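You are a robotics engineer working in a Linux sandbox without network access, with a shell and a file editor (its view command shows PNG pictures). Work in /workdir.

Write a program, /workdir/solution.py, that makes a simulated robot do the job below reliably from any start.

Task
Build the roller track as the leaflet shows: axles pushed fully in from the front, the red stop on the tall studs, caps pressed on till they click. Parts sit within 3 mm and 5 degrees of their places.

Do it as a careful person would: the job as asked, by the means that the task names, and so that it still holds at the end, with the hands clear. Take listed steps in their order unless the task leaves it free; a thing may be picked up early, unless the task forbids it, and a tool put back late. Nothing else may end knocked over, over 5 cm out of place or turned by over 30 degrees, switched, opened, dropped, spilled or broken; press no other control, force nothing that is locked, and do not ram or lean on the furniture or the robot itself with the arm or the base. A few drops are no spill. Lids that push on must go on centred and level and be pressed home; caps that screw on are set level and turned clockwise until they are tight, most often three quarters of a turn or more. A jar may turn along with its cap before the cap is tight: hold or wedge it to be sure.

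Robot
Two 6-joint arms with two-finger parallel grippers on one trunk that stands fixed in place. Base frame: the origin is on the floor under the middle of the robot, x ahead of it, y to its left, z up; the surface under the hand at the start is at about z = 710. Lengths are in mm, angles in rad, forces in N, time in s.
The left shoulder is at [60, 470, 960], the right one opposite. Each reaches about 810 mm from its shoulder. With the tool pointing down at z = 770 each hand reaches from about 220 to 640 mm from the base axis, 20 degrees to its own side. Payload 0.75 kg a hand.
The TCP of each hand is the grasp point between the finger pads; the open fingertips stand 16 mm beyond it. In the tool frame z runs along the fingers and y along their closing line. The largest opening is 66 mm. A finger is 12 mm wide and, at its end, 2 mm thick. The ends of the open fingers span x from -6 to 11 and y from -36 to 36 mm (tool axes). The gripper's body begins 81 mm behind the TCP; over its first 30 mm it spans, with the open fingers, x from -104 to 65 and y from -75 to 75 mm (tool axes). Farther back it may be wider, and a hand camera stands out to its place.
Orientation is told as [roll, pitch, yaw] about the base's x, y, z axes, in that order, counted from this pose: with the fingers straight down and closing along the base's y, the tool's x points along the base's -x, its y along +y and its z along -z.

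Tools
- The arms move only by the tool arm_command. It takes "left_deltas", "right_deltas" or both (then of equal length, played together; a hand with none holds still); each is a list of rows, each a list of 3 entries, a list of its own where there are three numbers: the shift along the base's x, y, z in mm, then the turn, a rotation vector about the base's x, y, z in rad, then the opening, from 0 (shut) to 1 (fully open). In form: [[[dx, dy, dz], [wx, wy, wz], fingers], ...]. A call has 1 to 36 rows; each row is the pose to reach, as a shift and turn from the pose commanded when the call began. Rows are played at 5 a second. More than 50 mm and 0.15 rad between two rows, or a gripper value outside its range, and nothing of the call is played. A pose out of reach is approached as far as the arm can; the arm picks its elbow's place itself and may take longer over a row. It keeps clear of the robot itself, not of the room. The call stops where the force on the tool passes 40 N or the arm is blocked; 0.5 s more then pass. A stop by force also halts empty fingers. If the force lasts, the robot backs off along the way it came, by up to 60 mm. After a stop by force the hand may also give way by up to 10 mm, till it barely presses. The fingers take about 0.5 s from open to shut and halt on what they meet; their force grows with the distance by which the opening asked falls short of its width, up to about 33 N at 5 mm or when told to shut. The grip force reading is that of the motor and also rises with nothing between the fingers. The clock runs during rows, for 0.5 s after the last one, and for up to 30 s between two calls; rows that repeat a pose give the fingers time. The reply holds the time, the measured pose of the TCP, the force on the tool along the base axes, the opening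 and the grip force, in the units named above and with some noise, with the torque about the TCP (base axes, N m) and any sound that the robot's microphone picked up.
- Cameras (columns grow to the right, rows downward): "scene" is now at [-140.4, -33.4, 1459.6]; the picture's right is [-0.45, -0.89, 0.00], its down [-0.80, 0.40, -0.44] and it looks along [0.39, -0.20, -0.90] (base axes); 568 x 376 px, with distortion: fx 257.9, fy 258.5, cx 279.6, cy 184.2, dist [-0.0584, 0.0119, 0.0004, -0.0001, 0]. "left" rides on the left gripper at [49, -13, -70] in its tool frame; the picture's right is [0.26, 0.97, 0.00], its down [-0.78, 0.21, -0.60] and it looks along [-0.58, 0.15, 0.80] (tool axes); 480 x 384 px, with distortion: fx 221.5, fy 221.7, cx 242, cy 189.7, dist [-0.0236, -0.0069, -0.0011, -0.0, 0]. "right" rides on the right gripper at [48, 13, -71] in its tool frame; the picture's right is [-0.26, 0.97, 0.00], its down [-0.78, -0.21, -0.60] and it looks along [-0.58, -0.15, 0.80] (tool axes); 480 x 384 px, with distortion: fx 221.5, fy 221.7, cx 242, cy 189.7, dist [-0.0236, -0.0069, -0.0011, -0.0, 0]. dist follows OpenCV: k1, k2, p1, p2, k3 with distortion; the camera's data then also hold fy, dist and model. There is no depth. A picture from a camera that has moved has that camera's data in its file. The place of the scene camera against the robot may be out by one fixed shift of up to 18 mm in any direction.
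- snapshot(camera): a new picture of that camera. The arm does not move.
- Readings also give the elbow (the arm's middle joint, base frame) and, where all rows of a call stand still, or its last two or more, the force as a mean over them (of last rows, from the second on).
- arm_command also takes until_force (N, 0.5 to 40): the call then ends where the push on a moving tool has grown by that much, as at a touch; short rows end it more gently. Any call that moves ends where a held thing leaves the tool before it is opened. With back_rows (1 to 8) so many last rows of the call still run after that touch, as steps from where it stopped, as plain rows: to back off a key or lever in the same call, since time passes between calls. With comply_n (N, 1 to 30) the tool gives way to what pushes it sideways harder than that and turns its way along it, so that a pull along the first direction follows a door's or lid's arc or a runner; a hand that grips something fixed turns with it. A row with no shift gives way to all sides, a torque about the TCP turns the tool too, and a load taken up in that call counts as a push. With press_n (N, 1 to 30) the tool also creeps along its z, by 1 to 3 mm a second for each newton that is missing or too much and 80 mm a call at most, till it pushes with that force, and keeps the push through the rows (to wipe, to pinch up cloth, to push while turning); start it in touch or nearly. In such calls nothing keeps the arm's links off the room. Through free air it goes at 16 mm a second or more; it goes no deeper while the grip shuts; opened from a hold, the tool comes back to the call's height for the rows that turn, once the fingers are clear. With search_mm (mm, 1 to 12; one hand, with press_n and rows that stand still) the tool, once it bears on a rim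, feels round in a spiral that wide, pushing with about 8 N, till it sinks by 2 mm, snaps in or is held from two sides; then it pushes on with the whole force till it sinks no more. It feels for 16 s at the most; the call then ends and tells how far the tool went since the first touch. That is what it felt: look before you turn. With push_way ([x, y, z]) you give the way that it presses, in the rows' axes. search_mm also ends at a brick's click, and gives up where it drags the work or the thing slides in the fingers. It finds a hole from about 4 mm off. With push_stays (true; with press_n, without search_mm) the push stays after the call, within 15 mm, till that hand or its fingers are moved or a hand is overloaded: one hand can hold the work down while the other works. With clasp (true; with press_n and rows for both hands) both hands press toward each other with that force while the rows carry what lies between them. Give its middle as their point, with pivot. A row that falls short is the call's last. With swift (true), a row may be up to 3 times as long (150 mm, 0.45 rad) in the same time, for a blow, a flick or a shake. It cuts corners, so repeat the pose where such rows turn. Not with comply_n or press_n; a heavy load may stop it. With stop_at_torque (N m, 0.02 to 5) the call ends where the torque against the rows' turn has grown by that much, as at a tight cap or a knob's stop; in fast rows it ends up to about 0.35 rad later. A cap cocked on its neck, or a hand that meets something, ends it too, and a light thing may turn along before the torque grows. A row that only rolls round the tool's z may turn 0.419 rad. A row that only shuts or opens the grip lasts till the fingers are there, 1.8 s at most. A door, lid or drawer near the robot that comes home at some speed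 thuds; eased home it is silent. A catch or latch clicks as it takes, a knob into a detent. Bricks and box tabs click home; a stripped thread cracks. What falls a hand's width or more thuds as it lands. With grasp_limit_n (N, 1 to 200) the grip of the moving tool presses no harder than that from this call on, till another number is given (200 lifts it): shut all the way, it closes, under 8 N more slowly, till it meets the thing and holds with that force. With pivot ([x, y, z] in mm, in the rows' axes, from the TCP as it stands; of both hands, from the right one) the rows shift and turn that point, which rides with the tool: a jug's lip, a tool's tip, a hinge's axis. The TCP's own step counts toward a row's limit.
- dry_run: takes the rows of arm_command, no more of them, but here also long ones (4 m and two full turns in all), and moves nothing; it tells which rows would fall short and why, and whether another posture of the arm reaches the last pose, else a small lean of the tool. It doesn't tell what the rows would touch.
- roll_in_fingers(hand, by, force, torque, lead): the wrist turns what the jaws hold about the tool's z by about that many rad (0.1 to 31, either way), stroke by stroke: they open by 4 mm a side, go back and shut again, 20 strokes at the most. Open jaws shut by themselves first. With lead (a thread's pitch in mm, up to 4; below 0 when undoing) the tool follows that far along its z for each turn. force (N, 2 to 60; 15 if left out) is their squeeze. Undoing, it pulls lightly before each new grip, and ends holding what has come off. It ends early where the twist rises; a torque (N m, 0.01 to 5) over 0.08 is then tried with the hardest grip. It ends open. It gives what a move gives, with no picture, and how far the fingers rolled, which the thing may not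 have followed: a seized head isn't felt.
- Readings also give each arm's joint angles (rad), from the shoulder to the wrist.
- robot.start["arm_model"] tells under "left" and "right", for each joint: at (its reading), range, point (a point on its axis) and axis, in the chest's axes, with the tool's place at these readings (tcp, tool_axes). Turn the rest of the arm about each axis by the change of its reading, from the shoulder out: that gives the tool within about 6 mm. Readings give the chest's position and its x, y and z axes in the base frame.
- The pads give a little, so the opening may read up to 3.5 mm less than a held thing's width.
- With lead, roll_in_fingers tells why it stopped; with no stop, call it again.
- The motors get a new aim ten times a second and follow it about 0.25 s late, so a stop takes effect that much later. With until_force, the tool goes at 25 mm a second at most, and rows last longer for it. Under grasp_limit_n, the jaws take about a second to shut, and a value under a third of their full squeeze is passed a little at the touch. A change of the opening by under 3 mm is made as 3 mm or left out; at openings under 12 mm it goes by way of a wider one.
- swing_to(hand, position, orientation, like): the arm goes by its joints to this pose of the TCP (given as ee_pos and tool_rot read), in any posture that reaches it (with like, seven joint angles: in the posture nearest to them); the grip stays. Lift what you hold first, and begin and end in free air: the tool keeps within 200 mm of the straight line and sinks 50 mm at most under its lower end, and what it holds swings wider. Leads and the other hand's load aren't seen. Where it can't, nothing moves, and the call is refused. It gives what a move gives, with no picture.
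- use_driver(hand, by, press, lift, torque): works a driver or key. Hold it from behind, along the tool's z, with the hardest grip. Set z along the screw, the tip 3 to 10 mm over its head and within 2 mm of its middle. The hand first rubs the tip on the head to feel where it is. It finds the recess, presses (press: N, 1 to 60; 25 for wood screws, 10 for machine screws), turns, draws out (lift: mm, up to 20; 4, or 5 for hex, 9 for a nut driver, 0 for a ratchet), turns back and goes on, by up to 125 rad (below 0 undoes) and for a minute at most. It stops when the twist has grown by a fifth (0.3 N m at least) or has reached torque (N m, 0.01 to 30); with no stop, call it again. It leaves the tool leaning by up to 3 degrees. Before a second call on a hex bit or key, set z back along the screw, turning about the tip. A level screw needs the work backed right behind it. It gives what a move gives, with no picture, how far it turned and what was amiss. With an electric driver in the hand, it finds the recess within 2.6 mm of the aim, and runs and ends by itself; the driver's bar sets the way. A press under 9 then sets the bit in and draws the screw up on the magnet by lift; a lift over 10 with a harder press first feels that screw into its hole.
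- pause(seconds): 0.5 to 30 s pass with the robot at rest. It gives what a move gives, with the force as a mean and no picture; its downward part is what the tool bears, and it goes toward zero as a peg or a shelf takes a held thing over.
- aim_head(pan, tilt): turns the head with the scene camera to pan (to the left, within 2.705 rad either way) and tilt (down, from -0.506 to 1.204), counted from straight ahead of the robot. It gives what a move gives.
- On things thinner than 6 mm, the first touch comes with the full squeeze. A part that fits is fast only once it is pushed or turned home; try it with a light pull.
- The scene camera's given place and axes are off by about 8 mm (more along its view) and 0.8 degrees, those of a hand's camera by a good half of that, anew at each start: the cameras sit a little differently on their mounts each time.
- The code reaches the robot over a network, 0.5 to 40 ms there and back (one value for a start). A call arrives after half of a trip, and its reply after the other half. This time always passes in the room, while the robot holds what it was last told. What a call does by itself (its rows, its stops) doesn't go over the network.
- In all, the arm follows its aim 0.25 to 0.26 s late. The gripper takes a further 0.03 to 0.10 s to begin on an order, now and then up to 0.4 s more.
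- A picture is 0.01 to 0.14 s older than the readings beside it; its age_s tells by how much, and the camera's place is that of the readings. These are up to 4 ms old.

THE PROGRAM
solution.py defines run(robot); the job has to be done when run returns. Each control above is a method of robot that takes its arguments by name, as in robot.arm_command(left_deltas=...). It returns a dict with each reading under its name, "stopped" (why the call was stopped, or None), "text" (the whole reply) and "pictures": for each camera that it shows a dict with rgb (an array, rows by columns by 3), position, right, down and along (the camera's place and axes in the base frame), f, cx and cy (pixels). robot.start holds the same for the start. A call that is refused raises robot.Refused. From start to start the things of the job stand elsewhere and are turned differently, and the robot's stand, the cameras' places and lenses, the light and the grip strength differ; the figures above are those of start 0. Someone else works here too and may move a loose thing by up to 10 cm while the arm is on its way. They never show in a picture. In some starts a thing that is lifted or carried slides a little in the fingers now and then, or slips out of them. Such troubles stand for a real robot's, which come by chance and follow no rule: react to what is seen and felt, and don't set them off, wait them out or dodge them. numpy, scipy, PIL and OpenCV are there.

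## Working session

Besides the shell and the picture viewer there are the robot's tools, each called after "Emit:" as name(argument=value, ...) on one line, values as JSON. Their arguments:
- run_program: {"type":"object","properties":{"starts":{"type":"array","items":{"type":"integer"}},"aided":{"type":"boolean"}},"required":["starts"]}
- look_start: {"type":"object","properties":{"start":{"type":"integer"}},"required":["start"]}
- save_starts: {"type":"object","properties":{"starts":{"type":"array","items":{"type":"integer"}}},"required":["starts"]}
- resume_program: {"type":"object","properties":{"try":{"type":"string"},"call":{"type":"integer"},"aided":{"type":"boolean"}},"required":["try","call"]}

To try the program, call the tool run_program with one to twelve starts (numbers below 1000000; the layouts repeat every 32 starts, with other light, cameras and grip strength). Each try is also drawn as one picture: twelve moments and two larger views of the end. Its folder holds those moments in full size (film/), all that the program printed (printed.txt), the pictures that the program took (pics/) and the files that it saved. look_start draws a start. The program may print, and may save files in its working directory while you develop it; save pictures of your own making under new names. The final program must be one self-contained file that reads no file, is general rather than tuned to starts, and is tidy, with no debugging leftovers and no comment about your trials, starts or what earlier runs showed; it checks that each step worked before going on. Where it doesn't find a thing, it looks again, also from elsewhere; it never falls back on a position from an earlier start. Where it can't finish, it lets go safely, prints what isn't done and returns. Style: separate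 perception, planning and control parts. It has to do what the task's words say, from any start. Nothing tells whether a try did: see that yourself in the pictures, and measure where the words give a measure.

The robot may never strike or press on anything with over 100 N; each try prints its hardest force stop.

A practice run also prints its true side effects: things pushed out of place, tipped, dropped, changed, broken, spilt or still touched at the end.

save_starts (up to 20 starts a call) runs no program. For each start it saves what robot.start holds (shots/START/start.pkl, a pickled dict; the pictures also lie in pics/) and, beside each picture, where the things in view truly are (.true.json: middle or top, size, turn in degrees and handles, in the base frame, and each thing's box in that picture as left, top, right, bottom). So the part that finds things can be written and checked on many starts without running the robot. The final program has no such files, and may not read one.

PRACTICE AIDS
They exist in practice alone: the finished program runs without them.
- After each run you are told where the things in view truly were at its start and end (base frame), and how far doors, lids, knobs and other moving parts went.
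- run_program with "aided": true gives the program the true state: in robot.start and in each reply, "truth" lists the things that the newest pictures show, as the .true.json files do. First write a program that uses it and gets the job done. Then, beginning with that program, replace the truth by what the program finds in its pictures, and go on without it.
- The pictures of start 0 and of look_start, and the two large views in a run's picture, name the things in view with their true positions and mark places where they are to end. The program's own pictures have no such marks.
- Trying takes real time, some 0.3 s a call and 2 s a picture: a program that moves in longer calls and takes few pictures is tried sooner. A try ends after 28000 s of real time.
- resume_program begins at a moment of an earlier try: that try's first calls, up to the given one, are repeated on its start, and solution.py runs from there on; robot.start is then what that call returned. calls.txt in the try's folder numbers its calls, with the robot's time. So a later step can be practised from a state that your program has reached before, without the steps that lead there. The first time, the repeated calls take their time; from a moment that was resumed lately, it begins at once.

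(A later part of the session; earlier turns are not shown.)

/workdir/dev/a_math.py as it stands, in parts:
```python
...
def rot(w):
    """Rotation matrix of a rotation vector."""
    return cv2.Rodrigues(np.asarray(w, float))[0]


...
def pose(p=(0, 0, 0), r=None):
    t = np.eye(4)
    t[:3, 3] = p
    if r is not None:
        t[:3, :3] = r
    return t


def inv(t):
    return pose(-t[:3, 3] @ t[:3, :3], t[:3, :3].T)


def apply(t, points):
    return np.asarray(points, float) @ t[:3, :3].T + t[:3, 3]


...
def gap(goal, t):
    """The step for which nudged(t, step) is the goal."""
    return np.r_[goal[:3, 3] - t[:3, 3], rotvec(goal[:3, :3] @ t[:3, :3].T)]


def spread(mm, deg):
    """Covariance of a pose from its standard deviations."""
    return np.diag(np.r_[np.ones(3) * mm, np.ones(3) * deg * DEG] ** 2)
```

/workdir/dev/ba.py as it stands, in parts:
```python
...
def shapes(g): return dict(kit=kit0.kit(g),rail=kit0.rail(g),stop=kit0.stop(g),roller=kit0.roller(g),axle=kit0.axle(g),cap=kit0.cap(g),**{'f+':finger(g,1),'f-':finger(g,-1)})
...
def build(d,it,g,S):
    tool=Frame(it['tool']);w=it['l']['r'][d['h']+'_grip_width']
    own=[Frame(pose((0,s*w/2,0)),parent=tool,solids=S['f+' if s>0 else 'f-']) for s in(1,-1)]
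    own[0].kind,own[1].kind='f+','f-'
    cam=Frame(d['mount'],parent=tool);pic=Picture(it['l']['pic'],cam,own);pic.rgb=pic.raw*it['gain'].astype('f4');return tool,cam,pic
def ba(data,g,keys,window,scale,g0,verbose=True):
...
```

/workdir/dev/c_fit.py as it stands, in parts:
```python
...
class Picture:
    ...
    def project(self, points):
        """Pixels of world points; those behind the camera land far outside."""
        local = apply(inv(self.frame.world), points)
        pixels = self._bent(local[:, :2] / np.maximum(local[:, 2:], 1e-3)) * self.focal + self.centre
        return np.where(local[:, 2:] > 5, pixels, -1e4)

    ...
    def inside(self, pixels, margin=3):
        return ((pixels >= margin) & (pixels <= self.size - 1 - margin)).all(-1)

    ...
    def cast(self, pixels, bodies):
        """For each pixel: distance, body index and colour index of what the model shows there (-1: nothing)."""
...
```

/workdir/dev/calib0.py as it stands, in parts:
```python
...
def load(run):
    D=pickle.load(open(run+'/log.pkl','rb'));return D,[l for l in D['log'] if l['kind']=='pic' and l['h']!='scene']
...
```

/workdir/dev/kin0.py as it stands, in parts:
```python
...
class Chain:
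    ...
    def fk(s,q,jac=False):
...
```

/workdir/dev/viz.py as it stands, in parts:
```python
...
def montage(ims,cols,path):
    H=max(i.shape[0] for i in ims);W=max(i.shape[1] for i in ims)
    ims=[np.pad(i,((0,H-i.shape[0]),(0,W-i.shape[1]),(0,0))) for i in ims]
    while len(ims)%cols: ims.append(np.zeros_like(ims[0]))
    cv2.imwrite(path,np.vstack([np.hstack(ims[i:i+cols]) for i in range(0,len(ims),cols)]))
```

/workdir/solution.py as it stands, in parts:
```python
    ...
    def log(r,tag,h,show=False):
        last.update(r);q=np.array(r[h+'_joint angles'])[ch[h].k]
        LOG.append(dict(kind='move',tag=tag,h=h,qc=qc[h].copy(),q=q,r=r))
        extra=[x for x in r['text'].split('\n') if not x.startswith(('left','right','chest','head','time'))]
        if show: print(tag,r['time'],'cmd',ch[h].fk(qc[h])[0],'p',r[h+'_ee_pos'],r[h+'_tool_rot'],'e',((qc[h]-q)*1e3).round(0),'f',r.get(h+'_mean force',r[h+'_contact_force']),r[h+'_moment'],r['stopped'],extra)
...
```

```bash
cd /workdir; cat > tmp/armreg.py <<'E'
import sys;sys.path.insert(0,'/workdir/dev')
from ba import *
data,g=pickle.load(open('tmp/ba.pkl','rb'))
out=[]
for d in data:
    out.append(dict(run=d['run'],h=d['h'],mount=d['mount'],nominal=d['nominal'],start={k:v for k,v in d['start'].items() if k!='pictures'},kit=d['B'][0].local,items=[dict(tool=it['tool'],info=it['info'],share=it['share'],r=it['l']['r'],tag=it['l'].get('tag')) for it in d['items']]))
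pickle.dump((out,g),open('tmp/ba_small.pkl','wb'));print({k:round(v,2) for k,v in g.items()})
E
python tmp/armreg.py
cat > tmp/armreg2.py <<'E'
import sys,pickle;sys.path.insert(0,'/workdir/dev')
from a_math import *
import kin0
from scipy.optimize import least_squares
np.set_printoptions(precision=1,suppress=True,linewidth=200)
data,g=pickle.load(open('tmp/ba_small.pkl','rb'))
for d in data:
    ch=kin0.Chain(d['start'],d['h']);its=[i for i in d['items'] if i['share']>0.55]
    Q=[np.array(i['r'][d['h']+'_joint angles'])[ch.k] for i in its]
    def tau(q):
        p,R,J,P=ch.fk(q,True);A=J[3:].T
        ms=[(1,0.8,(P[1]+P[2])/2),(2,0.9,(P[2]+P[4])/2),(4,0.8,P[4]+R[:,2]*90)]
        return np.array([sum(m*np.cross(c-P[j],-Z)@A[j] for k,m,c in ms if k>=j) for j in range(6)])/100
    TA=[tau(q) for q in Q]
    for name,use in(('off',[0]),('off+sag',[0,1]),('+base',[0,1,2]),('+tool',[0,1,2,3])):
        def res(x,raw=False):
            o=[];E=[]
            for q,t,i in zip(Q,TA,its):
                p,R=ch.fk(q+x[:6]*1e-3+(1 in use)*x[6:12]*1e-3*t);T=pose(p,R)
                if 2 in use: T=pose(x[12:15],rot(x[15:18]*1e-3))@T
                if 3 in use: T=T@pose(x[18:21],rot(x[21:24]*1e-3))
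                e=gap(i['tool'],T);E.append(e*[1,1,1,1e3,1e3,1e3])
                C=np.linalg.inv(i['info'])*4+spread(0.7,0.15);o.append(np.linalg.cholesky(np.linalg.inv(C)).T@e)
            if raw: return np.array(E)
            return np.r_[np.concatenate(o),x[:6]/50,x[6:12]/10,x[12:15]/3,x[15:18]/5,x[18:21]/4,x[21:24]/10]
        x=least_squares(res,np.zeros(24),loss='soft_l1').x;E=res(x,True)
        print(d['run'][-7:],d['h'],len(its),name,'rms',1.48*np.median(np.abs(E),0),'max',np.abs(E).max(0))
    print('    off',x[:6],'sag',x[6:12],'base',x[12:18],'tool',x[18:],'mount',gap(d['mount'],d['nominal'])*[1,1,1,1e3,1e3,1e3])
E
python tmp/armreg2.py
```

```text
{'bx': -42.69, 'bL': 699.63, 'bW': 323.78, 'by': -0.0, 'pL': 318.94, 'pW': 123.73, 'pz': 12.02, 'sx': 48.05, 'sy': 143.26, 'sh': 64.21, 'th': 86.42, 'sr': 2.75, 'cx': 24.04, 'cw': 5.69, 'ch': 13.77, 'tw': 10.12, 'tH': 35.09, 'tS': 30.48, 'pitch': 42.04, 'cy': -0.14, 'hr': 3.32, 'ar': 4.01, 'az': 30.25, 'axr': 2.72, 'hl': 12.18, 'px': 0.0, 'py': 0.0, 'railL': 310.0, 'railW': 14.0, 'railH': 42.0, 'rolr': 15.0, 'rolL': 80.0, 'bore': 4.24, 'hy': 143.12, 'stopx': 48.02, 'axL': 127.0, 'headr': 8.0, 'tx': 4.93, 't0': 1.78, 'tz': 16.0, 'kx': 19.5, 'ky': 5.05, 'kz': -33.56, 'kox': 15.4, 'koy': 24.54, 'koz': -36.0, 'fbx': 23.31, 'fby': 20.0, 'fx0': 0.0}
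_start1 right 30 off rms [3.1 3.1 2.7 9.3 5.8 2.9] max [ 8.1  7.5  5.6 12.8 15.8 12.2]
_start1 right 30 off+sag rms [2.1 3.6 1.5 6.7 8.  4.1] max [ 7.   7.8  6.6 17.2 15.5 10.2]
_start1 right 30 +base rms [2.1 1.3 1.2 3.6 4.4 2.5] max [ 3.1  5.   3.9 12.5 10.3 10.1]
_start1 right 30 +tool rms [0.5 0.4 0.9 2.9 3.2 1.9] max [ 1.5  4.9  4.1 13.7 13.5 10.3]
    off [ 13.1   1.8  -8.  -23.4 -35.1  -7.6] sag [ 0.  -0.4  0.8  0.1 -1.8  0. ] base [-11.4  -2.7  -0.9  -4.7   6.   -6.5] tool [ 3.4  0.3 -0.4  0.4  1.3 -0.3] mount [-5.9  0.6  6.4  4.9  2.5  5.6]
_start1 left 24 off rms [1.5 1.1 0.9 2.9 5.2 2. ] max [ 6.2  3.9  3.6  7.6 21.8  7.7]
_start1 left 24 off+sag rms [1.2 1.5 0.9 2.8 4.  1.8] max [ 5.6  3.3  3.   6.1 22.   6.9]
_start1 left 24 +base rms [0.9 1.5 0.6 2.3 3.2 1.9] max [ 6.1  4.   2.9  6.6 20.4  6.6]
_start1 left 24 +tool rms [0.5 0.5 0.3 1.6 2.4 2.4] max [ 1.8  0.9  1.2  3.5 12.   6.3]
    off [  9.9   3.8  21.8 -18.4 -16.1  25.8] sag [ 0.  -0.3 -7.3 -5.7 -4.2  0. ] base [-6.3 -1.9 -0.8 -1.7  5.4  4.1] tool [ 2.9  0.3 -3.7  4.3  2.8 -0.9] mount [-6.3  5.2  5.9  5.1 -0.4 -6.6]
_start5 right 31 off rms [2.7 3.1 1.5 3.3 5.3 5. ] max [ 7.8 43.8  2.8 17.6 30.6 11.1]
_start5 right 31 off+sag rms [1.8 2.2 0.7 4.4 4.6 1.9] max [ 7.6 42.5  1.9 16.9 33.1 10.1]
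_start5 right 31 +base rms [0.8 0.9 1.  3.2 3.  1.6] max [ 4.5 38.9  1.9 18.9 26.8 10.4]
_start5 right 31 +tool rms [0.4 0.3 0.5 1.9 2.1 0.9] max [ 4.2 35.6  1.3 17.9 28.4 10.1]
    off [ 10.5  -2.6   3.3  -7.7 -40.6  31.5] sag [-0.  -0.  -1.2  4.7  0.6 -0. ] base [-9.2  0.7  1.9  1.4  3.9 -5. ] tool [3.5 0.3 0.2 1.2 2.  1.1] mount [-5.6  3.8  4.7  5.6  1.4 -1.9]
_start5 left 21 off rms [2.3 2.9 0.9 4.1 6.1 3.5] max [3.5 6.1 2.3 7.6 6.8 9.9]
_start5 left 21 off+sag rms [2.5 2.6 0.5 4.5 4.7 3. ] max [ 3.3  5.4  2.1 10.6  8.9  9.2]
_start5 left 21 +base rms [0.9 1.9 0.9 2.8 2.1 1.2] max [3.6 2.7 1.9 5.6 5.2 2.6]
_start5 left 21 +tool rms [0.2 0.2 0.5 1.2 1.2 1.7] max [0.7 0.9 1.  4.8 5.6 3.3]
    off [ -8.9  -5.3   7.   38.5 -28.5 -38.7] sag [-0.   0.5 -2.1 -1.5 -0.8  0. ] base [-4.9 -0.4  1.4 -1.7 -0.1  4.5] tool [ 3.2  0.2 -0.1  0.8  2.4  1.2] mount [-6.1 -0.7  2.7 -1.6 -3.7 -9. ]
start10 right 31 off rms [2.6 2.5 1.6 6.1 2.7 2.8] max [ 4.7 35.5  3.5 23.9 10.1 15. ]
start10 right 31 off+sag rms [1.3 2.5 1.4 4.1 3.1 2.8] max [ 5.3 35.6  3.1 19.4 10.5 16.2]
start10 right 31 +base rms [1.8 2.6 1.5 3.  2.8 1.7] max [ 4.9 36.1  2.6 19.1  9.1 15.2]
start10 right 31 +tool rms [0.4 0.5 0.5 2.4 1.7 1. ] max [ 1.  34.9  1.1 19.9  8.1 13.7]
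    off [  4.7  -3.8  -1.3   1.8 -12.9  24.1] sag [ 0.   0.1 -0.9 -2.3 -0.2  0. ] base [-7.6  1.2  0.8  1.5  6.7 -4.7] tool [ 3.6  0.1 -1.  -2.2  1.2  0.9] mount [-7.3 -2.3  4.   1.  -9.8  6.4]
start10 left 23 off rms [1.  1.8 1.4 2.1 2.1 1.3] max [ 4.8 45.9  3.   3.4  4.9  3.1]
start10 left 23 off+sag rms [0.9 1.9 1.3 2.2 2.6 1.1] max [ 4.4 46.   2.5  3.2  5.6  3.1]
start10 left 23 +base rms [1.2 1.7 1.2 1.5 1.7 1.6] max [ 3.8 45.4  2.4  4.2  4.7  3.1]
start10 left 23 +tool rms [0.3 0.3 0.5 1.4 1.6 1.1] max [ 2.9 42.2  1.4  3.6  4.3  2.5]
    off [  8.5   3.8  -5.1 -34.1  45.2 -70.1] sag [ 0.   0.6 -2.8 -0.9  1.4 -0. ] base [ 2.6  2.1 -0.6  2.6  0.4 -2.7] tool [ 3.5  0.   0.4  0.7 -0.6  1.6] mount [-2.  -1.7 -1.7  1.2 -2.1  0.6]
start12 right 29 off rms [2.5 3.  1.9 4.6 9.7 2.4] max [ 4.5 11.3  5.3 27.  11.5  8.9]
start12 right 29 off+sag rms [2.3 2.8 1.8 5.4 8.2 2.3] max [ 4.3 11.2  5.9 27.6 12.9  9. ]
start12 right 29 +base rms [1.7 1.1 1.1 1.6 2.5 1.4] max [ 3.1 10.7  4.9 24.4  6.2  9.6]
start12 right 29 +tool rms [0.3 0.5 0.4 1.4 2.3 1.2] max [ 1.7  7.1  4.8 25.   5.3  9.1]
    off [  9.4   4.5   3.8 -40.4 -17.4  15.6] sag [ 0.   0.1 -0.4 -2.6 -0.7  0. ] base [ 2.1  0.5 -0.9 -0.9 -6.8  2.8] tool [ 3.5  0.3 -0.6  1.1  0.   0.6] mount [ 3.   3.1  3.1 -2.8  2.6  0.3]
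start12 left 15 off rms [2.6 2.7 2.7 7.6 2.2 1.4] max [  4.9  18.6  25.5 122.7  48.6   8.8]
start12 left 15 off+sag rms [2.6 2.7 2.2 7.1 3.5 1.4] max [  4.9  18.9  24.2 119.8  48.    8.8]
start12 left 15 +base rms [2.2 2.5 1.5 2.4 4.3 1.5] max [  5.6  16.4  21.4 114.7  49.6   8.4]
start12 left 15 +tool rms [0.3 0.4 0.4 1.9 1.5 1.5] max [  4.8  14.2  21.7 118.   48.9   6.4]
    off [  4.6   1.8  -0.7 -30.4  17.2  18.5] sag [ 0.  -0.1  1.3  1.1 -3.9  0. ] base [ 2.4  1.7 -0.4  3.8 -1.  -2.5] tool [ 3.7  0.1 -0.5  1.8  1.7 -0.7] mount [-6.8 -1.3 -5.   1.4 -0.3 -7.8]
```

```bash
cd /workdir
cat > tmp/kp.py <<'E'
import sys,pickle;sys.path.insert(0,'/workdir/dev')
from a_math import *
import kin0
np.set_printoptions(precision=2,suppress=True,linewidth=200)
for run in('006_start12','006_start3','005_start1','005_start5'):
    D=pickle.load(open(f'runs/{run}/log.pkl','rb'))
    for h in('right','left'):
        ch=kin0.Chain(D['start'],h);L=[l for l in D['log'] if l['kind']=='move' and l['h']==h and 'qc' in l]
        if len(L)<10: continue
        E=[];T=[]
        for l in L:
            r=l['r'];q=np.array(r[h+'_joint angles'])[ch.k];p,R,J,_=ch.fk(q,True)
            w=np.r_[np.array(r.get(h+'_mean force',r[h+'_contact_force']))/1000,r[h+'_moment']];T.append(-J.T@w);E.append(l['qc']-q)
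        E=np.array(E);T=np.array(T);print(run,h,len(L))
        for j in range(6):
            ok=np.abs(E[:,j])<0.06
            a=np.polyfit(T[ok,j],E[ok,j]*1e3,1);print('  j',j,'mrad/Nm %.1f off %.1f res %.1f'%(a[0],a[1],np.std(E[ok,j]*1e3-np.polyval(a,T[ok,j]))),'e pct',np.percentile(E[ok,j]*1e3,[2,16,50,84,98]),'tau',np.percentile(T[ok,j],[2,16,50,84,98]))
E
python tmp/kp.py
```

```text
Traceback (most recent call last):
  File "/workdir/tmp/kp.py", line 8, in <module>
    ch=kin0.Chain(D['start'],h);L=[l for l in D['log'] if l['kind']=='move' and l['h']==h and 'qc' in l]
                  ~^^^^^^^^^
TypeError: list indices must be integers or slices, not str
```

```bash
cd /workdir; python -c "
import pickle
D=pickle.load(open('runs/006_start12/log.pkl','rb'));print(len(D),D[0].keys() if isinstance(D[0],dict) else D[0]);print(D[5])
D=pickle.load(open('runs/005_start1/log.pkl','rb'));print([l for l in D['log'] if l['kind']!='pic'][3])
"; ls runs/006_start12; cat tmp/an3.py; head -c 3000 runs/006_start12/printed.txt
```

```text
65 dict_keys(['tag', 'qc', 'q', 't', 'f', 'm', 'p'])
{'tag': 'wait', 'qc': array([6.71012659e-01, 3.53722255e-01, 1.63255833e+00, 4.97771689e-04,
       1.15592155e+00, 6.70027213e-01]), 'q': array([0.674, 0.332, 1.646, 0.002, 1.157, 0.67 ]), 't': 9.9, 'f': [-0.8, 0.2, 1.0], 'm': [-0.06, 0.07, 0.03], 'p': [396.6, -200.7, 906.0]}
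{'kind': 'move', 'h': 'right', 'p': array([ 280., -349.,  830.]), 'R': array([[-0.95533649,  0.        , -0.29552021],
       [ 0.        ,  1.        ,  0.        ],
       [ 0.29552021,  0.        , -0.95533649]]), 'g': 0.4, 'r': {'stopped': None, 'text': "time: 8.5\nleft_ee_pos: [299.0, 351.3, 949.9]\nleft_tool_rot: [0.005, 0.007, 0.0]\nleft_contact_force: [4.0, -2.2, -0.4]\nleft_mean force: [3.87, -1.57, -0.2]\nleft_moment: [0.08, 0.07, -0.02]\nleft_grip_width: 65.9\nleft_finger_force: 0.1\nleft_joint angles: [0.463, -0.222, 0.0, 2.19, -0.002, 1.182, 0.461]\nleft_elbow: [52.8, 474.0, 1266.2]\nright_ee_pos: [279.0, -348.8, 840.0]\nright_tool_rot: [0.019, 0.288, 0.0]\nright_contact_force: [0.2, -0.3, 0.7]\nright_mean force: [-0.03, 0.4, 2.05]\nright_moment: [0.04, 0.06, -0.01]\nright_grip_width: 26.0\nright_finger_force: 0.0\nright_joint angles: [0.401, 0.12, 0.0, 2.271, 0.152, 1.018, 0.307]\nright_elbow: [146.8, -432.9, 1251.0]\nright joints allow a turn about the tool's z of: [2.618, -3.316]\nchest position: [-0.0, -0.1, 960.1]\nchest axes: [[1.0, 0.0, 0.0], [0.0, 1.0, 0.0], [0.0, 0.0, 1.0]]\nhead pan, tilt: [0.026, 1.108]", 'time': 8.5, 'left_ee_pos': [299.0, 351.3, 949.9], 'left_tool_rot': [0.005, 0.007, 0.0], 'left_contact_force': [4.0, -2.2, -0.4], 'left_mean force': [3.87, -1.57, -0.2], 'left_moment': [0.08, 0.07, -0.02], 'left_grip_width': 65.9, 'left_finger_force': 0.1, 'left_joint angles': [0.463, -0.222, 0.0, 2.19, -0.002, 1.182, 0.461], 'left_elbow': [52.8, 474.0, 1266.2], 'right_ee_pos': [279.0, -348.8, 840.0], 'right_tool_rot': [0.019, 0.288, 0.0], 'right_contact_force': [0.2, -0.3, 0.7], 'right_mean force': [-0.03, 0.4, 2.05], 'right_moment': [0.04, 0.06, -0.01], 'right_grip_width': 26.0, 'right_finger_force': 0.0, 'right_joint angles': [0.401, 0.12, 0.0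, 2.271, 0.152, 1.018, 0.307], 'right_elbow': [146.8, -432.9, 1251.0], "right joints allow a turn about the tool's z of": [2.618, -3.316], 'chest position': [-0.0, -0.1, 960.1], 'chest axes': [[1.0, 0.0, 0.0], [0.0, 1.0, 0.0], [0.0, 0.0, 1.0]], 'head pan, tilt': [0.026, 1.108], 'truth': [{'name': 'blue side rail', 'centre': [259.0, -105.0, 743.0], 'size': [310.0, 14.0, 42.0], 'yaw': -90.0, 'tilt': 0, 'foot_top_z': [722.0, 764.0]}, {'name': 'blue side rail', 'centre': [307.0, -105.0, 743.0], 'size': [310.0, 14.0, 42.0], 'yaw': -90.0, 'tilt': 0, 'foot_top_z': [722.0, 764.0]}, {'name': 'orange roller', 'centre': [289.0, 211.0, 737.0], 'size': [30.0, 30.0, 80.0], 'yaw': -90.0, 'tilt': 90, 'foot_top_z': [721.0, 753.0]}, {'name': 'headed axle', 'centre': [304.0, -319.0, 734.0], 'size': [16.0, 16.0, 127.0], 'yaw': -90.0, 'tilt': 90, 'foot_top_z': [725.0, 743.0]}, {'name': 'orange roller', 'centre': [289.0, 153.0, 737.0], 'size': [30.0, 30.0, 80.0], 'yaw': -90.0, 'tilt': 90, 'foot_top_z': [721.0, 753.0]}, {'name': 'headed axle', 'centre': [304.0, -369.0, 734.0], 'size': [16.0, 16.0, 127.0], 'yaw': -90.0, 'tilt': 90, 'foot_top_z': [725.0, 743.0]}, {'name': 'orange roller', 'centre': [289.0, 95.0, 737.0], 'size': [30.0, 30.0, 80.0], 'yaw': -90.0, 'tilt': 90, 'foot_top_z': [721.0, 753.0]}, {'name': 'headed axle', 'centre': [304.0, -419.0, 734.0], 'size': [16.0, 16.0, 127.0], 'yaw': -90.0, 'tilt': 90, 'foot_top_z': [725.0, 743.0]}, {'name': 'orange roller', 'centre': [401.0, 211.0, 737.0], 'size': [30.0, 30.0, 80.0], 'yaw': -90.0, 'tilt': 90, 'foot_top_z': [721.0, 753.0]}, {'name': 'headed axle', 'centre': [456.0, -319.0, 734.0], 'size': [16.0, 16.0, 127.0], 'yaw': -90.0, 'tilt': 90, 'foot_top_z': [725.0, 743.0]}, {'name': 'orange roller', 'centre': [401.0, 153.0, 737.0], 'size': [30.0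, 30.0, 80.0], 'yaw': -90.0, 'tilt': 90, 'foot_top_z': [721.0, 753.0]}, {'name': 'headed axle', 'centre': [456.0, -369.0, 734.0], 'size': [16.0, 16.0, 127.0], 'yaw': -90.0, 'tilt': 90, 'foot_top_z': [725.0, 743.0]}, {'name': 'orange roller', 'centre': [401.0, 95.0, 737.0], 'size': [30.0, 30.0, 80.0], 'yaw': -90.0, 'tilt': 90, 'foot_top_z': [721.0, 753.0]}, {'name': 'headed axle', 'centre': [456.0, -419.0, 734.0], 'size': [16.0, 16.0, 127.0], 'yaw': -90.0, 'tilt': 90, 'foot_top_z': [725.0, 743.0]}, {'name': 'red end stop', 'centre': [522.0, -105.0, 733.0], 'size': [118.0, 20.0, 22.0], 'yaw': -90.0, 'tilt': 0, 'foot_top_z': [722.0, 744.0]}, {'name': 'yellow stud cap', 'centre': [499.0, 215.0, 730.0], 'size': [18.0, 18.0, 17.0], 'yaw': -90.0, 'tilt': 0, 'foot_top_z': [722.0, 739.0]}], 'pictures': {}}}
calls.txt
film
film.png
log.pkl
pics
printed.txt
solution.py
import pickle,numpy as np,sys
np.set_printoptions(precision=1,suppress=True,linewidth=200)
L=pickle.load(open(sys.argv[1],'rb'));q0=L[0]['qc']
for l in L: print(l['tag'],l['t'],round((l['qc']-q0)[5]*1e3) if l['tag']=='ramp' else '',((l['qc']-l['q'])*1e3).round(0),((l['q']-q0)*1e3).round(0) if l['tag']=='ramp' else '',l['f'])
row 1 steps farther than a row can; nothing moved
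row 1 steps farther than a row can; nothing moved
row 1 steps farther than a row can; nothing moved
row 1 steps farther than a row can; nothing moved
row 1 steps farther than a row can; nothing moved
row 1 steps farther than a row can; nothing moved
```

```bash
cd /workdir; cat > tmp/kp.py <<'E'
import sys,pickle;sys.path.insert(0,'/workdir/dev')
from a_math import *
import kin0
np.set_printoptions(precision=2,suppress=True,linewidth=200)
for s in(12,3):
    L=pickle.load(open(f'runs/006_start{s}/log.pkl','rb'));ch=kin0.Chain(pickle.load(open(f'shots/{s}/start.pkl','rb')),'right')
    E=[];T=[]
    for l in L:
        p,R,J,_=ch.fk(l['q'],True);w=np.r_[np.array(l['f'])/1000,l['m']];T.append(-J.T@w*[1,1,1,1,1,1]);E.append(l['qc']-l['q'])
    E=np.array(E);T=np.array(T);print(s,len(L))
    for j in range(6):
        ok=np.abs(E[:,j])<0.06
        a=np.polyfit(E[ok,j],T[ok,j],1);print('  j',j,'kp %.1f off %.2f res %.2f'%(a[0],a[1],np.std(T[ok,j]-np.polyval(a,E[ok,j]))),'e pct',np.percentile(E[ok,j]*1e3,[2,16,50,84,98]),'tau',np.percentile(T[ok,j],[2,16,50,84,98]))
E
python tmp/kp.py; python tmp/an3.py runs/006_start12/log.pkl; sed -n 1,60p runs/006_start12/solution.py
```

```text
12 65
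  j 0 kp 12.9 off -0.03 res 0.20 e pct [-2.99 -1.75  2.01  4.83  7.8 ] tau [-0.36 -0.22 -0.01  0.22  0.43]
  j 1 kp 28.4 off -0.39 res 0.64 e pct [-23.28 -14.8   11.8   23.72  31.95] tau [-1.52 -1.05 -0.08  0.71  1.09]
  j 2 kp 63.0 off 0.86 res 0.74 e pct [-47.63 -19.44 -12.44  -5.44   3.18] tau [-2.63 -1.11  0.12  0.99  1.57]
  j 3 kp 8.6 off 0.05 res 0.10 e pct [-13.22  -8.72  -4.5   -1.5    1.22] tau [-0.16 -0.09 -0.    0.12  0.2 ]
  j 4 kp -16.0 off 0.07 res 0.75 e pct [-17.65  -3.84   2.92  12.44  30.61] tau [-2.08 -0.42  0.04  0.72  1.08]
  j 5 kp -0.1 off 0.00 res 0.03 e pct [-1.69  0.03  6.03 11.03 12.13] tau [-0.05 -0.03  0.    0.03  0.04]
3 65
  j 0 kp 13.6 off -0.05 res 0.20 e pct [-2.8  -1.01  1.92  3.92  5.72] tau [-0.33 -0.19 -0.07  0.1   0.48]
  j 1 kp 37.5 off -0.46 res 0.64 e pct [-18.2  -12.24  14.68  20.52  25.23] tau [-1.56 -1.09 -0.05  0.76  1.25]
  j 2 kp 71.2 off 1.17 res 0.71 e pct [-43.15 -24.76 -14.    -6.    -2.28] tau [-2.57 -1.12  0.28  1.06  1.57]
  j 3 kp 8.1 off 0.04 res 0.10 e pct [-14.47 -10.47  -5.47  -0.47   0.55] tau [-0.2  -0.1  -0.03  0.08  0.22]
  j 4 kp -25.9 off 0.05 res 0.63 e pct [-17.21  -4.     1.76  12.28  24.04] tau [-1.99 -0.53  0.1   0.53  0.98]
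  j 5 kp 1.3 off -0.01 res 0.02 e pct [-3.68  1.04  7.04 10.04 13.9 ] tau [-0.04 -0.02 -0.    0.03  0.05]
arrive 2.3  [-4. 26. -9. -2. -3.  0.]  [-0.1, 0.5, 2.8]
wait 3.4  [-3. 24. -9. -2. -3.  0.]  [0.1, 0.8, 2.7]
wait 4.4  [ -3.  24. -11.  -2.  -1.   0.]  [1.3, 0.8, 2.2]
wait 5.4  [ -3.  24. -11.  -2.  -1.   0.]  [0.4, -0.8, 2.2]
wait 6.4  [ -3.  24. -11.  -2.  -1.   0.]  [-0.6, 0.7, 1.7]
wait 9.9  [ -3.  22. -13.  -2.  -1.   0.]  [-0.8, 0.2, 1.0]
ramp 10.6 0 [ -3.  22. -13.  -2.  -1.   0.] [  3. -22.  13.   2.   1.  -0.] [0.4, 0.3, 2.4]
ramp 11.5 6 [  0.  25. -15.  -1.   8.   1.] [  3. -22.  18.   7.  -2.   5.] [0.2, 0.0, 1.7]
ramp 12.2 12 [  0.  25. -14.   0.  11.   0.] [  6. -19.  20.  12.   1.  12.] [-0.2, 0.4, 1.3]
ramp 12.9 18 [  1.  21. -11.  -6.   6.   6.] [  8. -12.  20.  24.  12.  12.] [-0.8, -0.4, 0.8]
ramp 13.7 24 [  4.  22. -10.  -6.  11.   6.] [  8. -10.  22.  30.  13.  18.] [0.4, -1.2, 2.2]
ramp 14.4 30 [ 2. 22. -8.  0. 11.  7.] [13. -7. 23. 30. 19. 23.] [0.5, 0.7, 1.7]
ramp 15.1 36 [ 1. 21. -5. -1.  9.  1.] [17. -3. 23. 37. 27. 35.] [1.0, 0.0, 2.2]
ramp 15.8 42 [  4.  24. -13.  -3.  13.   7.] [17. -3. 34. 45. 29. 35.] [0.2, -0.4, 1.7]
ramp 16.6 48 [  2.  22. -10.  -3.  10.   8.] [22.  2. 34. 51. 38. 40.] [0.5, 0.1, 1.4]
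ramp 17.4 54 [ 0. 21. -7.  0.  7.  5.] [27.  6. 34. 54. 47. 49.] [-1.2, -0.6, 0.9]
ramp 18.1 60 [ 1. 24. -7. -3. 10.  4.] [29.  6. 37. 63. 50. 56.] [0.0, -0.1, 1.2]
ramp 18.9 54 [ -2.  21. -10.  -5.   2.  -2.] [29.  6. 37. 59. 52. 56.] [-1.8, -1.4, 0.7]
ramp 19.6 48 [ -1.  17. -13.  -4.  -4.  -1.] [25.  7. 37. 52. 52. 49.] [-3.9, -3.7, -0.2]
ramp 20.4 42 [ -3.  14. -16.  -5.  -5.   0.] [24.  7. 37. 47. 47. 42.] [-3.0, -2.0, 0.1]
ramp 21.1 36 [  1.  11. -18.  -6.  -0.   3.] [17.  7. 36. 42. 36. 33.] [-0.5, -0.9, -0.5]
ramp 21.9 30 [  0.   8. -19.  -5.   4.   4.] [15.  7. 34. 35. 26. 26.] [0.3, 0.7, -1.0]
ramp 22.6 24 [  2.   5. -17.  -9.  -2.   1.] [10.  7. 29. 33. 26. 23.] [-2.6, -1.7, -1.8]
ramp 23.3 18 [ -1.   2. -20.  -5.   3.  -1.] [10.  7. 29. 23. 15. 19.] [-0.3, -0.7, -1.0]
ramp 24.1 12 [ -2.  -1. -17.  -5.  -3.   1.] [ 8.  7. 23. 17. 15. 11.] [-2.5, -1.2, -2.0]
ramp 25.0 6 [  0.  -4. -17.  -6.   3.   4.] [ 3.  7. 20. 12.  3.  2.] [3.7, 2.1, -1.1]
ramp 25.7 0 [  3.  -6. -18. -10.  -3.   3.] [-3.  6. 18. 10.  3. -3.] [-0.6, 0.6, -2.6]
ramp 26.4 -6 [  3.  -9. -21.  -8.   3.   4.] [ -6.   6.  18.   2.  -9. -10.] [0.2, 0.3, -1.6]
ramp 27.2 -12 [  2. -12. -19. -12.  -1.   7.] [ -8.   6.  13.  -0. -11. -19.] [-0.3, 0.1, -2.2]
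ramp 27.9 -18 [  1. -15. -20.  -8.   2.   4.] [-10.   6.  11. -10. -20. -22.] [-0.1, 0.9, -3.3]
ramp 28.7 -24 [  1. -18. -16. -12.   5.   9.] [-13.   6.   4. -12. -29. -33.] [1.3, 1.6, -2.3]
ramp 29.4 -30 [  0. -21. -17.  -7.  -0.   3.] [-15.   6.   2. -23. -30. -33.] [0.5, -0.2, -2.5]
ramp 30.1 -36 [  4. -20. -17. -13.   5.  11.] [-22.   2.  -1. -23. -41. -47.] [0.6, 0.9, -2.0]
ramp 30.8 -42 [  2. -23. -15. -12.  -1.   8.] [-23.   2.  -6. -30. -41. -50.] [0.4, 0.4, -2.2]
ramp 31.5 -48 [  1. -17. -18. -10.  10.   4.] [-25.  -7.  -6. -38. -58. -52.] [2.6, 2.7, -1.5]
ramp 32.3 -54 [ -2. -20. -17.  -9.   2.   2.] [-25.  -7. -10. -45. -56. -56.] [0.8, 0.4, -3.4]
ramp 33.0 -60 [ -1. -23. -17.  -9.  -4.   3.] [-29.  -7. -13. -51. -56. -63.] [0.2, 0.3, -3.7]
ramp 33.7 -54 [  2. -19. -14.  -3.   2.   9.] [-29.  -8. -13. -51. -56. -63.] [0.1, 0.4, -3.5]
ramp 34.4 -48 [  5. -16. -11.  -4.   8.  11.] [-29.  -8. -13. -44. -56. -59.] [4.0, 1.9, -2.1]
ramp 35.1 -42 [  6. -13.  -8.  -5.  11.  12.] [-27.  -8. -13. -37. -53. -54.] [2.9, 2.7, -0.8]
ramp 35.9 -36 [  5. -10.  -5.  -6.   6.  11.] [-23.  -8. -13. -30. -42. -47.] [3.9, 2.5, -0.2]
ramp 36.6 -30 [ 7. -7. -3. -6.  7.  8.] [-22.  -8. -12. -24. -37. -38.] [3.1, 2.8, -0.5]
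ramp 37.3 -24 [ 6. -4. -6. -5. 13. 12.] [-18.  -8.  -6. -19. -37. -36.] [3.6, 2.3, -0.7]
ramp 38.0 -18 [ 6.  1. -4. -4.  5. 11.] [-15. -10.  -5. -14. -23. -29.] [3.5, 2.5, 0.1]
ramp 38.7 -12 [ 5.  4. -5. -3.  8.  9.] [-11. -10.  -1.  -9. -20. -21.] [3.1, 1.9, -0.1]
ramp 39.5 -6 [ 5.  7. -7. -3. 10.  4.] [ -8. -10.   4.  -3. -16. -10.] [2.6, 1.3, 0.2]
ramp 40.2 0 [  6.  10. -11.  -5.  13.  10.] [ -6. -10.  11.   5. -13. -10.] [1.6, 2.1, 0.5]
off 41.5  [  1.  24. -11.   1.   7.   1.]  [-0.6, -0.8, 1.3]
off 43.2  [  1. -26.  -9. -14.  -3.   7.]  [0.7, 0.4, -2.2]
arrive 47.4  [  4.  25. -49.  -3.  28.  10.]  [-8.5, -8.2, -0.5]
wait 48.4  [  4.  24. -45.  -5.  26.  10.]  [-8.3, -7.0, -1.2]
wait 49.4  [  4.  24. -43.  -5.  26.  10.]  [-6.5, -7.1, -0.5]
wait 50.4  [  4.  24. -43.  -5.  26.  10.]  [-7.6, -8.0, -1.2]
wait 51.4  [  4.  24. -42.  -5.  26.  10.]  [-6.4, -6.7, 0.1]
wait 54.9  [  4.  22. -40.  -5.  24.  10.]  [-4.2, -4.5, -0.1]
off 56.2  [  4.  34. -51.   3.  31.   5.]  [-0.9, -1.1, 0.4]
off 58.0  [  1.  -4. -73.  -8.  39.  -3.]  [8.9, 7.5, -0.5]
arrive 65.7  [  3.  10.   5.  -9. -18.  12.]  [5.0, 1.1, -0.6]
wait 66.7  [  3.  12.   3.  -9. -18.  12.]  [2.4, 1.7, -2.3]
wait 67.7  [  3.  12.   3.  -9. -18.  12.]  [1.6, 0.5, -1.3]
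wait 68.8  [  3.  12.   3.  -9. -18.  12.]  [2.4, 0.6, -1.6]
wait 69.8  [  3.  12.   3.  -9. -18.  12.]  [2.1, -0.1, -2.7]
wait 73.3  [  4.  13.   3.  -9. -18.  12.]  [1.0, 0.7, -1.7]
off 74.6  [  8.  41.  -1.  -6. -16.   8.]  [-0.4, 0.3, 1.7]
off 76.3  [  8.  10.  -7. -24. -26.  25.]  [0.5, 0.8, -2.6]
import numpy as np, time, os, pickle, sys
sys.path.insert(0,'/workdir/dev')
from kin0 import *
np.set_printoptions(precision=1,suppress=True,linewidth=200)
LOG=[]
def run(robot):
    st=robot.start;h='right';ch=Chain(st,h)
    S=dict(qc=np.array(st[h+'_joint angles'])[ch.k],g=1)
    def play(qs,tag):
        p0,R0_=ch.fk(S['qc']);rows=[]
        for q in qs:
            p,R=ch.fk(q);rows.append([list(p-p0),list(logm(R@R0_.T)),S['g']])
        r=robot.arm_command(right_deltas=rows);S['qc']=np.array(qs[-1]);return log(r,tag)
    def log(r,tag):
        q,_=ch.ik(np.array(r[h+'_ee_pos']),rpy(*r[h+'_tool_rot']),np.array(r[h+'_joint angles'])[ch.k])
        q=np.array(r[h+'_joint angles'])[ch.k]
        LOG.append(dict(tag=tag,qc=S['qc'].copy(),q=q,t=r['time'],f=r[h+'_contact_force'],m=r[h+'_moment'],p=r[h+'_ee_pos']));return q
    def to(q,tag,hold=0):
        n=int(np.abs(q-S['qc']).max()/0.05)+1
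        return play([S['qc']+(q-S['qc'])*k/n for k in range(1,n+1)]+[q]*hold,tag)
    for p in ([400,-200,900],[480,-80,880],[280,-400,880]):
        q0,_=ch.ik(np.array(p,float),rpy(0,0,0),S['qc'])
        to(q0,'arrive')
        for i in range(4): log(robot.pause(seconds=0.5),'wait')
        log(robot.pause(seconds=3),'wait')
        if p[0]==400:
            for d in list(range(0,61,6))+list(range(54,-61,-6))+list(range(-54,1,6)): to(q0+d*1e-3*np.array([.5,.5,.5,1,1,1]),'ramp')
        for amp in (1,-1):
            to(q0+amp*np.array([.04,.04,.04,.08,.08,.08]),'off',hold=2)
            qs=[]
            for k in range(10):
                qs+=[q0+(-1)**(k+1)*amp*(1-k/10)*np.array([.02,.03,.03,.05,.05,.05])]*2
            try: play(qs+[q0,q0],'dither')
            except robot.Refused as e: print(e)
    pickle.dump(LOG,open('log.pkl','wb'))
```

```bash
cd /workdir; ls runs/007_start12/pics/*.png; cat tmp/mont.py tmp/fing2.py; python tmp/mont.py tmp/m1.png 1.1 3 1 $(ls runs/007_start12/pics/*left.png | tail -8 | head -6)
```

```text
runs/007_start12/pics/000_left.png
runs/007_start12/pics/000_right.png
runs/007_start12/pics/000_scene.png
runs/007_start12/pics/011_left.png
runs/007_start12/pics/013_left.png
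runs/007_start12/pics/015_left.png
runs/007_start12/pics/018_left.png
runs/007_start12/pics/020_left.png
runs/007_start12/pics/022_left.png
runs/007_start12/pics/025_left.png
runs/007_start12/pics/027_left.png
import sys,cv2,numpy as np
# usage: mont.py out scale cols rot files...
out,k,cols,rot=sys.argv[1],float(sys.argv[2]),int(sys.argv[3]),int(sys.argv[4])
ims=[]
for f in sys.argv[5:]:
    im=cv2.imread(f)
    if rot and 'scene' not in f: im=im[::-1,::-1]
    im=cv2.resize(im,None,fx=k,fy=k,interpolation=cv2.INTER_CUBIC)
    cv2.putText(im,f.split('/')[-1][:-4],(3,14),0,0.5,(0,255,255),1)
    ims.append(im)
H=max(i.shape[0] for i in ims);W=max(i.shape[1] for i in ims)
ims=[np.pad(i,((0,H-i.shape[0]),(0,W-i.shape[1]),(0,0))) for i in ims]
while len(ims)%cols: ims.append(np.zeros_like(ims[0]))
cv2.imwrite(out,np.vstack([np.hstack(ims[i:i+cols]) for i in range(0,len(ims),cols)]))
import pickle,sys,numpy as np
sys.path.insert(0,'dev');from kin0 import *
from scipy.optimize import least_squares
np.set_printoptions(precision=2,suppress=True,linewidth=200)
D=pickle.load(open('runs/005_start5/log.pkl','rb'));l=[l for l in D['log'] if l['kind']=='pic'][0];p=l['pic'];r=l['r']
Rt=rpy(*r['right_tool_rot']);Rm=Rt.T@np.array([p['right'],p['down'],p['along']]).T;pm=Rt.T@(p['position']-r['right_ee_pos']);print(pm,Rm,p['f'],p['cx'],p['cy'],p['dist'])
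W=[66,46,25.9,13]
O=[('A',1,[(498,206),(457,216),(417,227),(391,232)]),('B',1,[(500,243),None,None,None]),('K',1,[(685,299),(585,320),(482,337),(417,349)]),('KO',1,[None,(755,271),(660,291),(597,304)]),
('A',-1,[(248,267),(282,259),(318,250),(341,245)]),('B',-1,[(265,294),(296,287),(330,280),(351,274)]),('K',-1,[None,None,(150,400),(212,388)]),
('E1',-1,[(192,614),(233,614),(291,614),(329,614)]),('E1',1,[(686,614),(613,614),(517,614),None])]
N=['A','B','K','KO']
def proj(x,X):
    c=(X-pm-x[3:6])@(expm(x[:3])@Rm);a,b=c[0]/c[2],c[1]/c[2];r2=a*a+b*b;k1,k2,p1,p2,_=p['dist'];d=1+k1*r2+k2*r2*r2
    return np.array([p['f']*(a*d+2*p1*a*b+p2*(r2+2*a*a))+p['cx'],p['fy']*(b*d+p1*(r2+2*b*b)+2*p2*a*b)+p['cy']])
def res(x):
    P=dict(zip(N,x[6:18].reshape(-1,3)));r=list(x[:3]/0.01)+list(x[3:6]/4)+[P['A'][1]/0.3,P['B'][1]/0.3,P['K'][1]/0.5,(P['A'][2]-16)/0.5,(P['A'][0]+P['B'][0])/1]
    for n,s,L in O:
        for w,u in zip(W,L):
            if u is None: continue
            u=(np.array(u)+.5)/1.6-.5
            if n=='E1':
                B=P['B']*[1,0,1]+[0,s*w/2,0];a=proj(x,B+[x[18]*.4,0,-15]);b=proj(x,B+[x[18]*.9,0,-34]);t=(b-a)/np.linalg.norm(b-a);r.append((t[0]*(u-a)[1]-t[1]*(u-a)[0])/3)
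            else: r+=list(proj(x,P[n]*[1,s,1]+[0,s*w/2,0])-u)
    return np.array(r)
s=least_squares(res,np.r_[np.zeros(6),5,0,16,-5,0,16,25,0,-30,25,20,-30,-8],loss='soft_l1');print(s.fun,np.degrees(s.x[:3]),s.x[3:6],dict(zip(N,s.x[6:18].reshape(-1,3))),s.x[18])
```

View /workdir/tmp/m1.png

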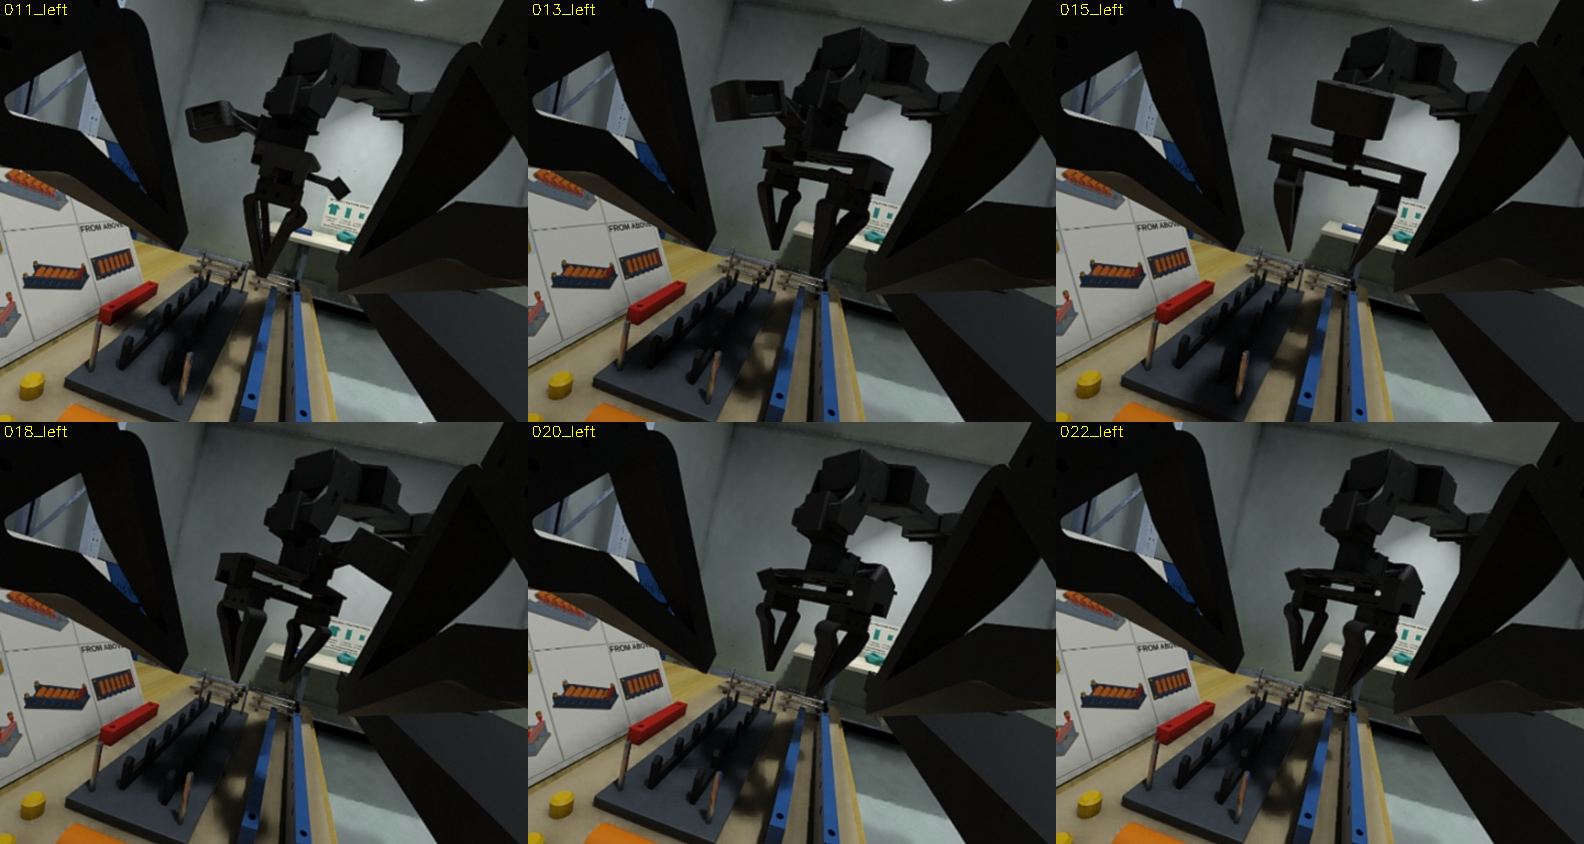

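```bash
cd /workdir; cat > tmp/leaf.py <<'E'
import sys;sys.path.insert(0,'/workdir/dev')
from ba import *
data,g=pickle.load(open('tmp/ba.pkl','rb'));S=shapes(g)
sel=[]
for d in data:
    if 'start5' not in d['run']: continue
    K=d['B'][0].local
    for it in d['items']:
        tool,cam,pic=build(d,it,g,S)
        P=apply(K,[(125,170,-12),(125,-170,-12),(200,170,220),(200,-170,220)]);px=pic.project(P);ok=pic.inside(px)&(pic.cast(px,pic.own)[1]<0)
        if it['share']>0.55: sel.append((ok.sum(),d['h'],it,inv(K)@cam.world))
sel.sort(key=lambda s:-s[0]);sel=[s for s in sel if s[1]=='right'][:3]+[s for s in sel if s[1]=='left'][:3]
ims=[]
for n,h,it,T in sel:
    im=it['l']['pic']['rgb'][::-1,::-1,::-1].copy();ims.append(im);print(n,h,T[:3,3])
montage(ims,3,'tmp/m1.png');pickle.dump([(it['l']['pic'],T) for n,h,it,T in sel],open('tmp/leaf.pkl','wb'))
E
python tmp/leaf.py
```

```text
3 right [-250.38   80.24  165.67]
3 right [-105.75  -37.35  240.65]
3 right [-213.16   30.14  179.35]
3 left [-253.04  103.14  193.14]
3 left [-12.78 316.5  194.7 ]
3 left [-24.22 334.97 195.66]
```

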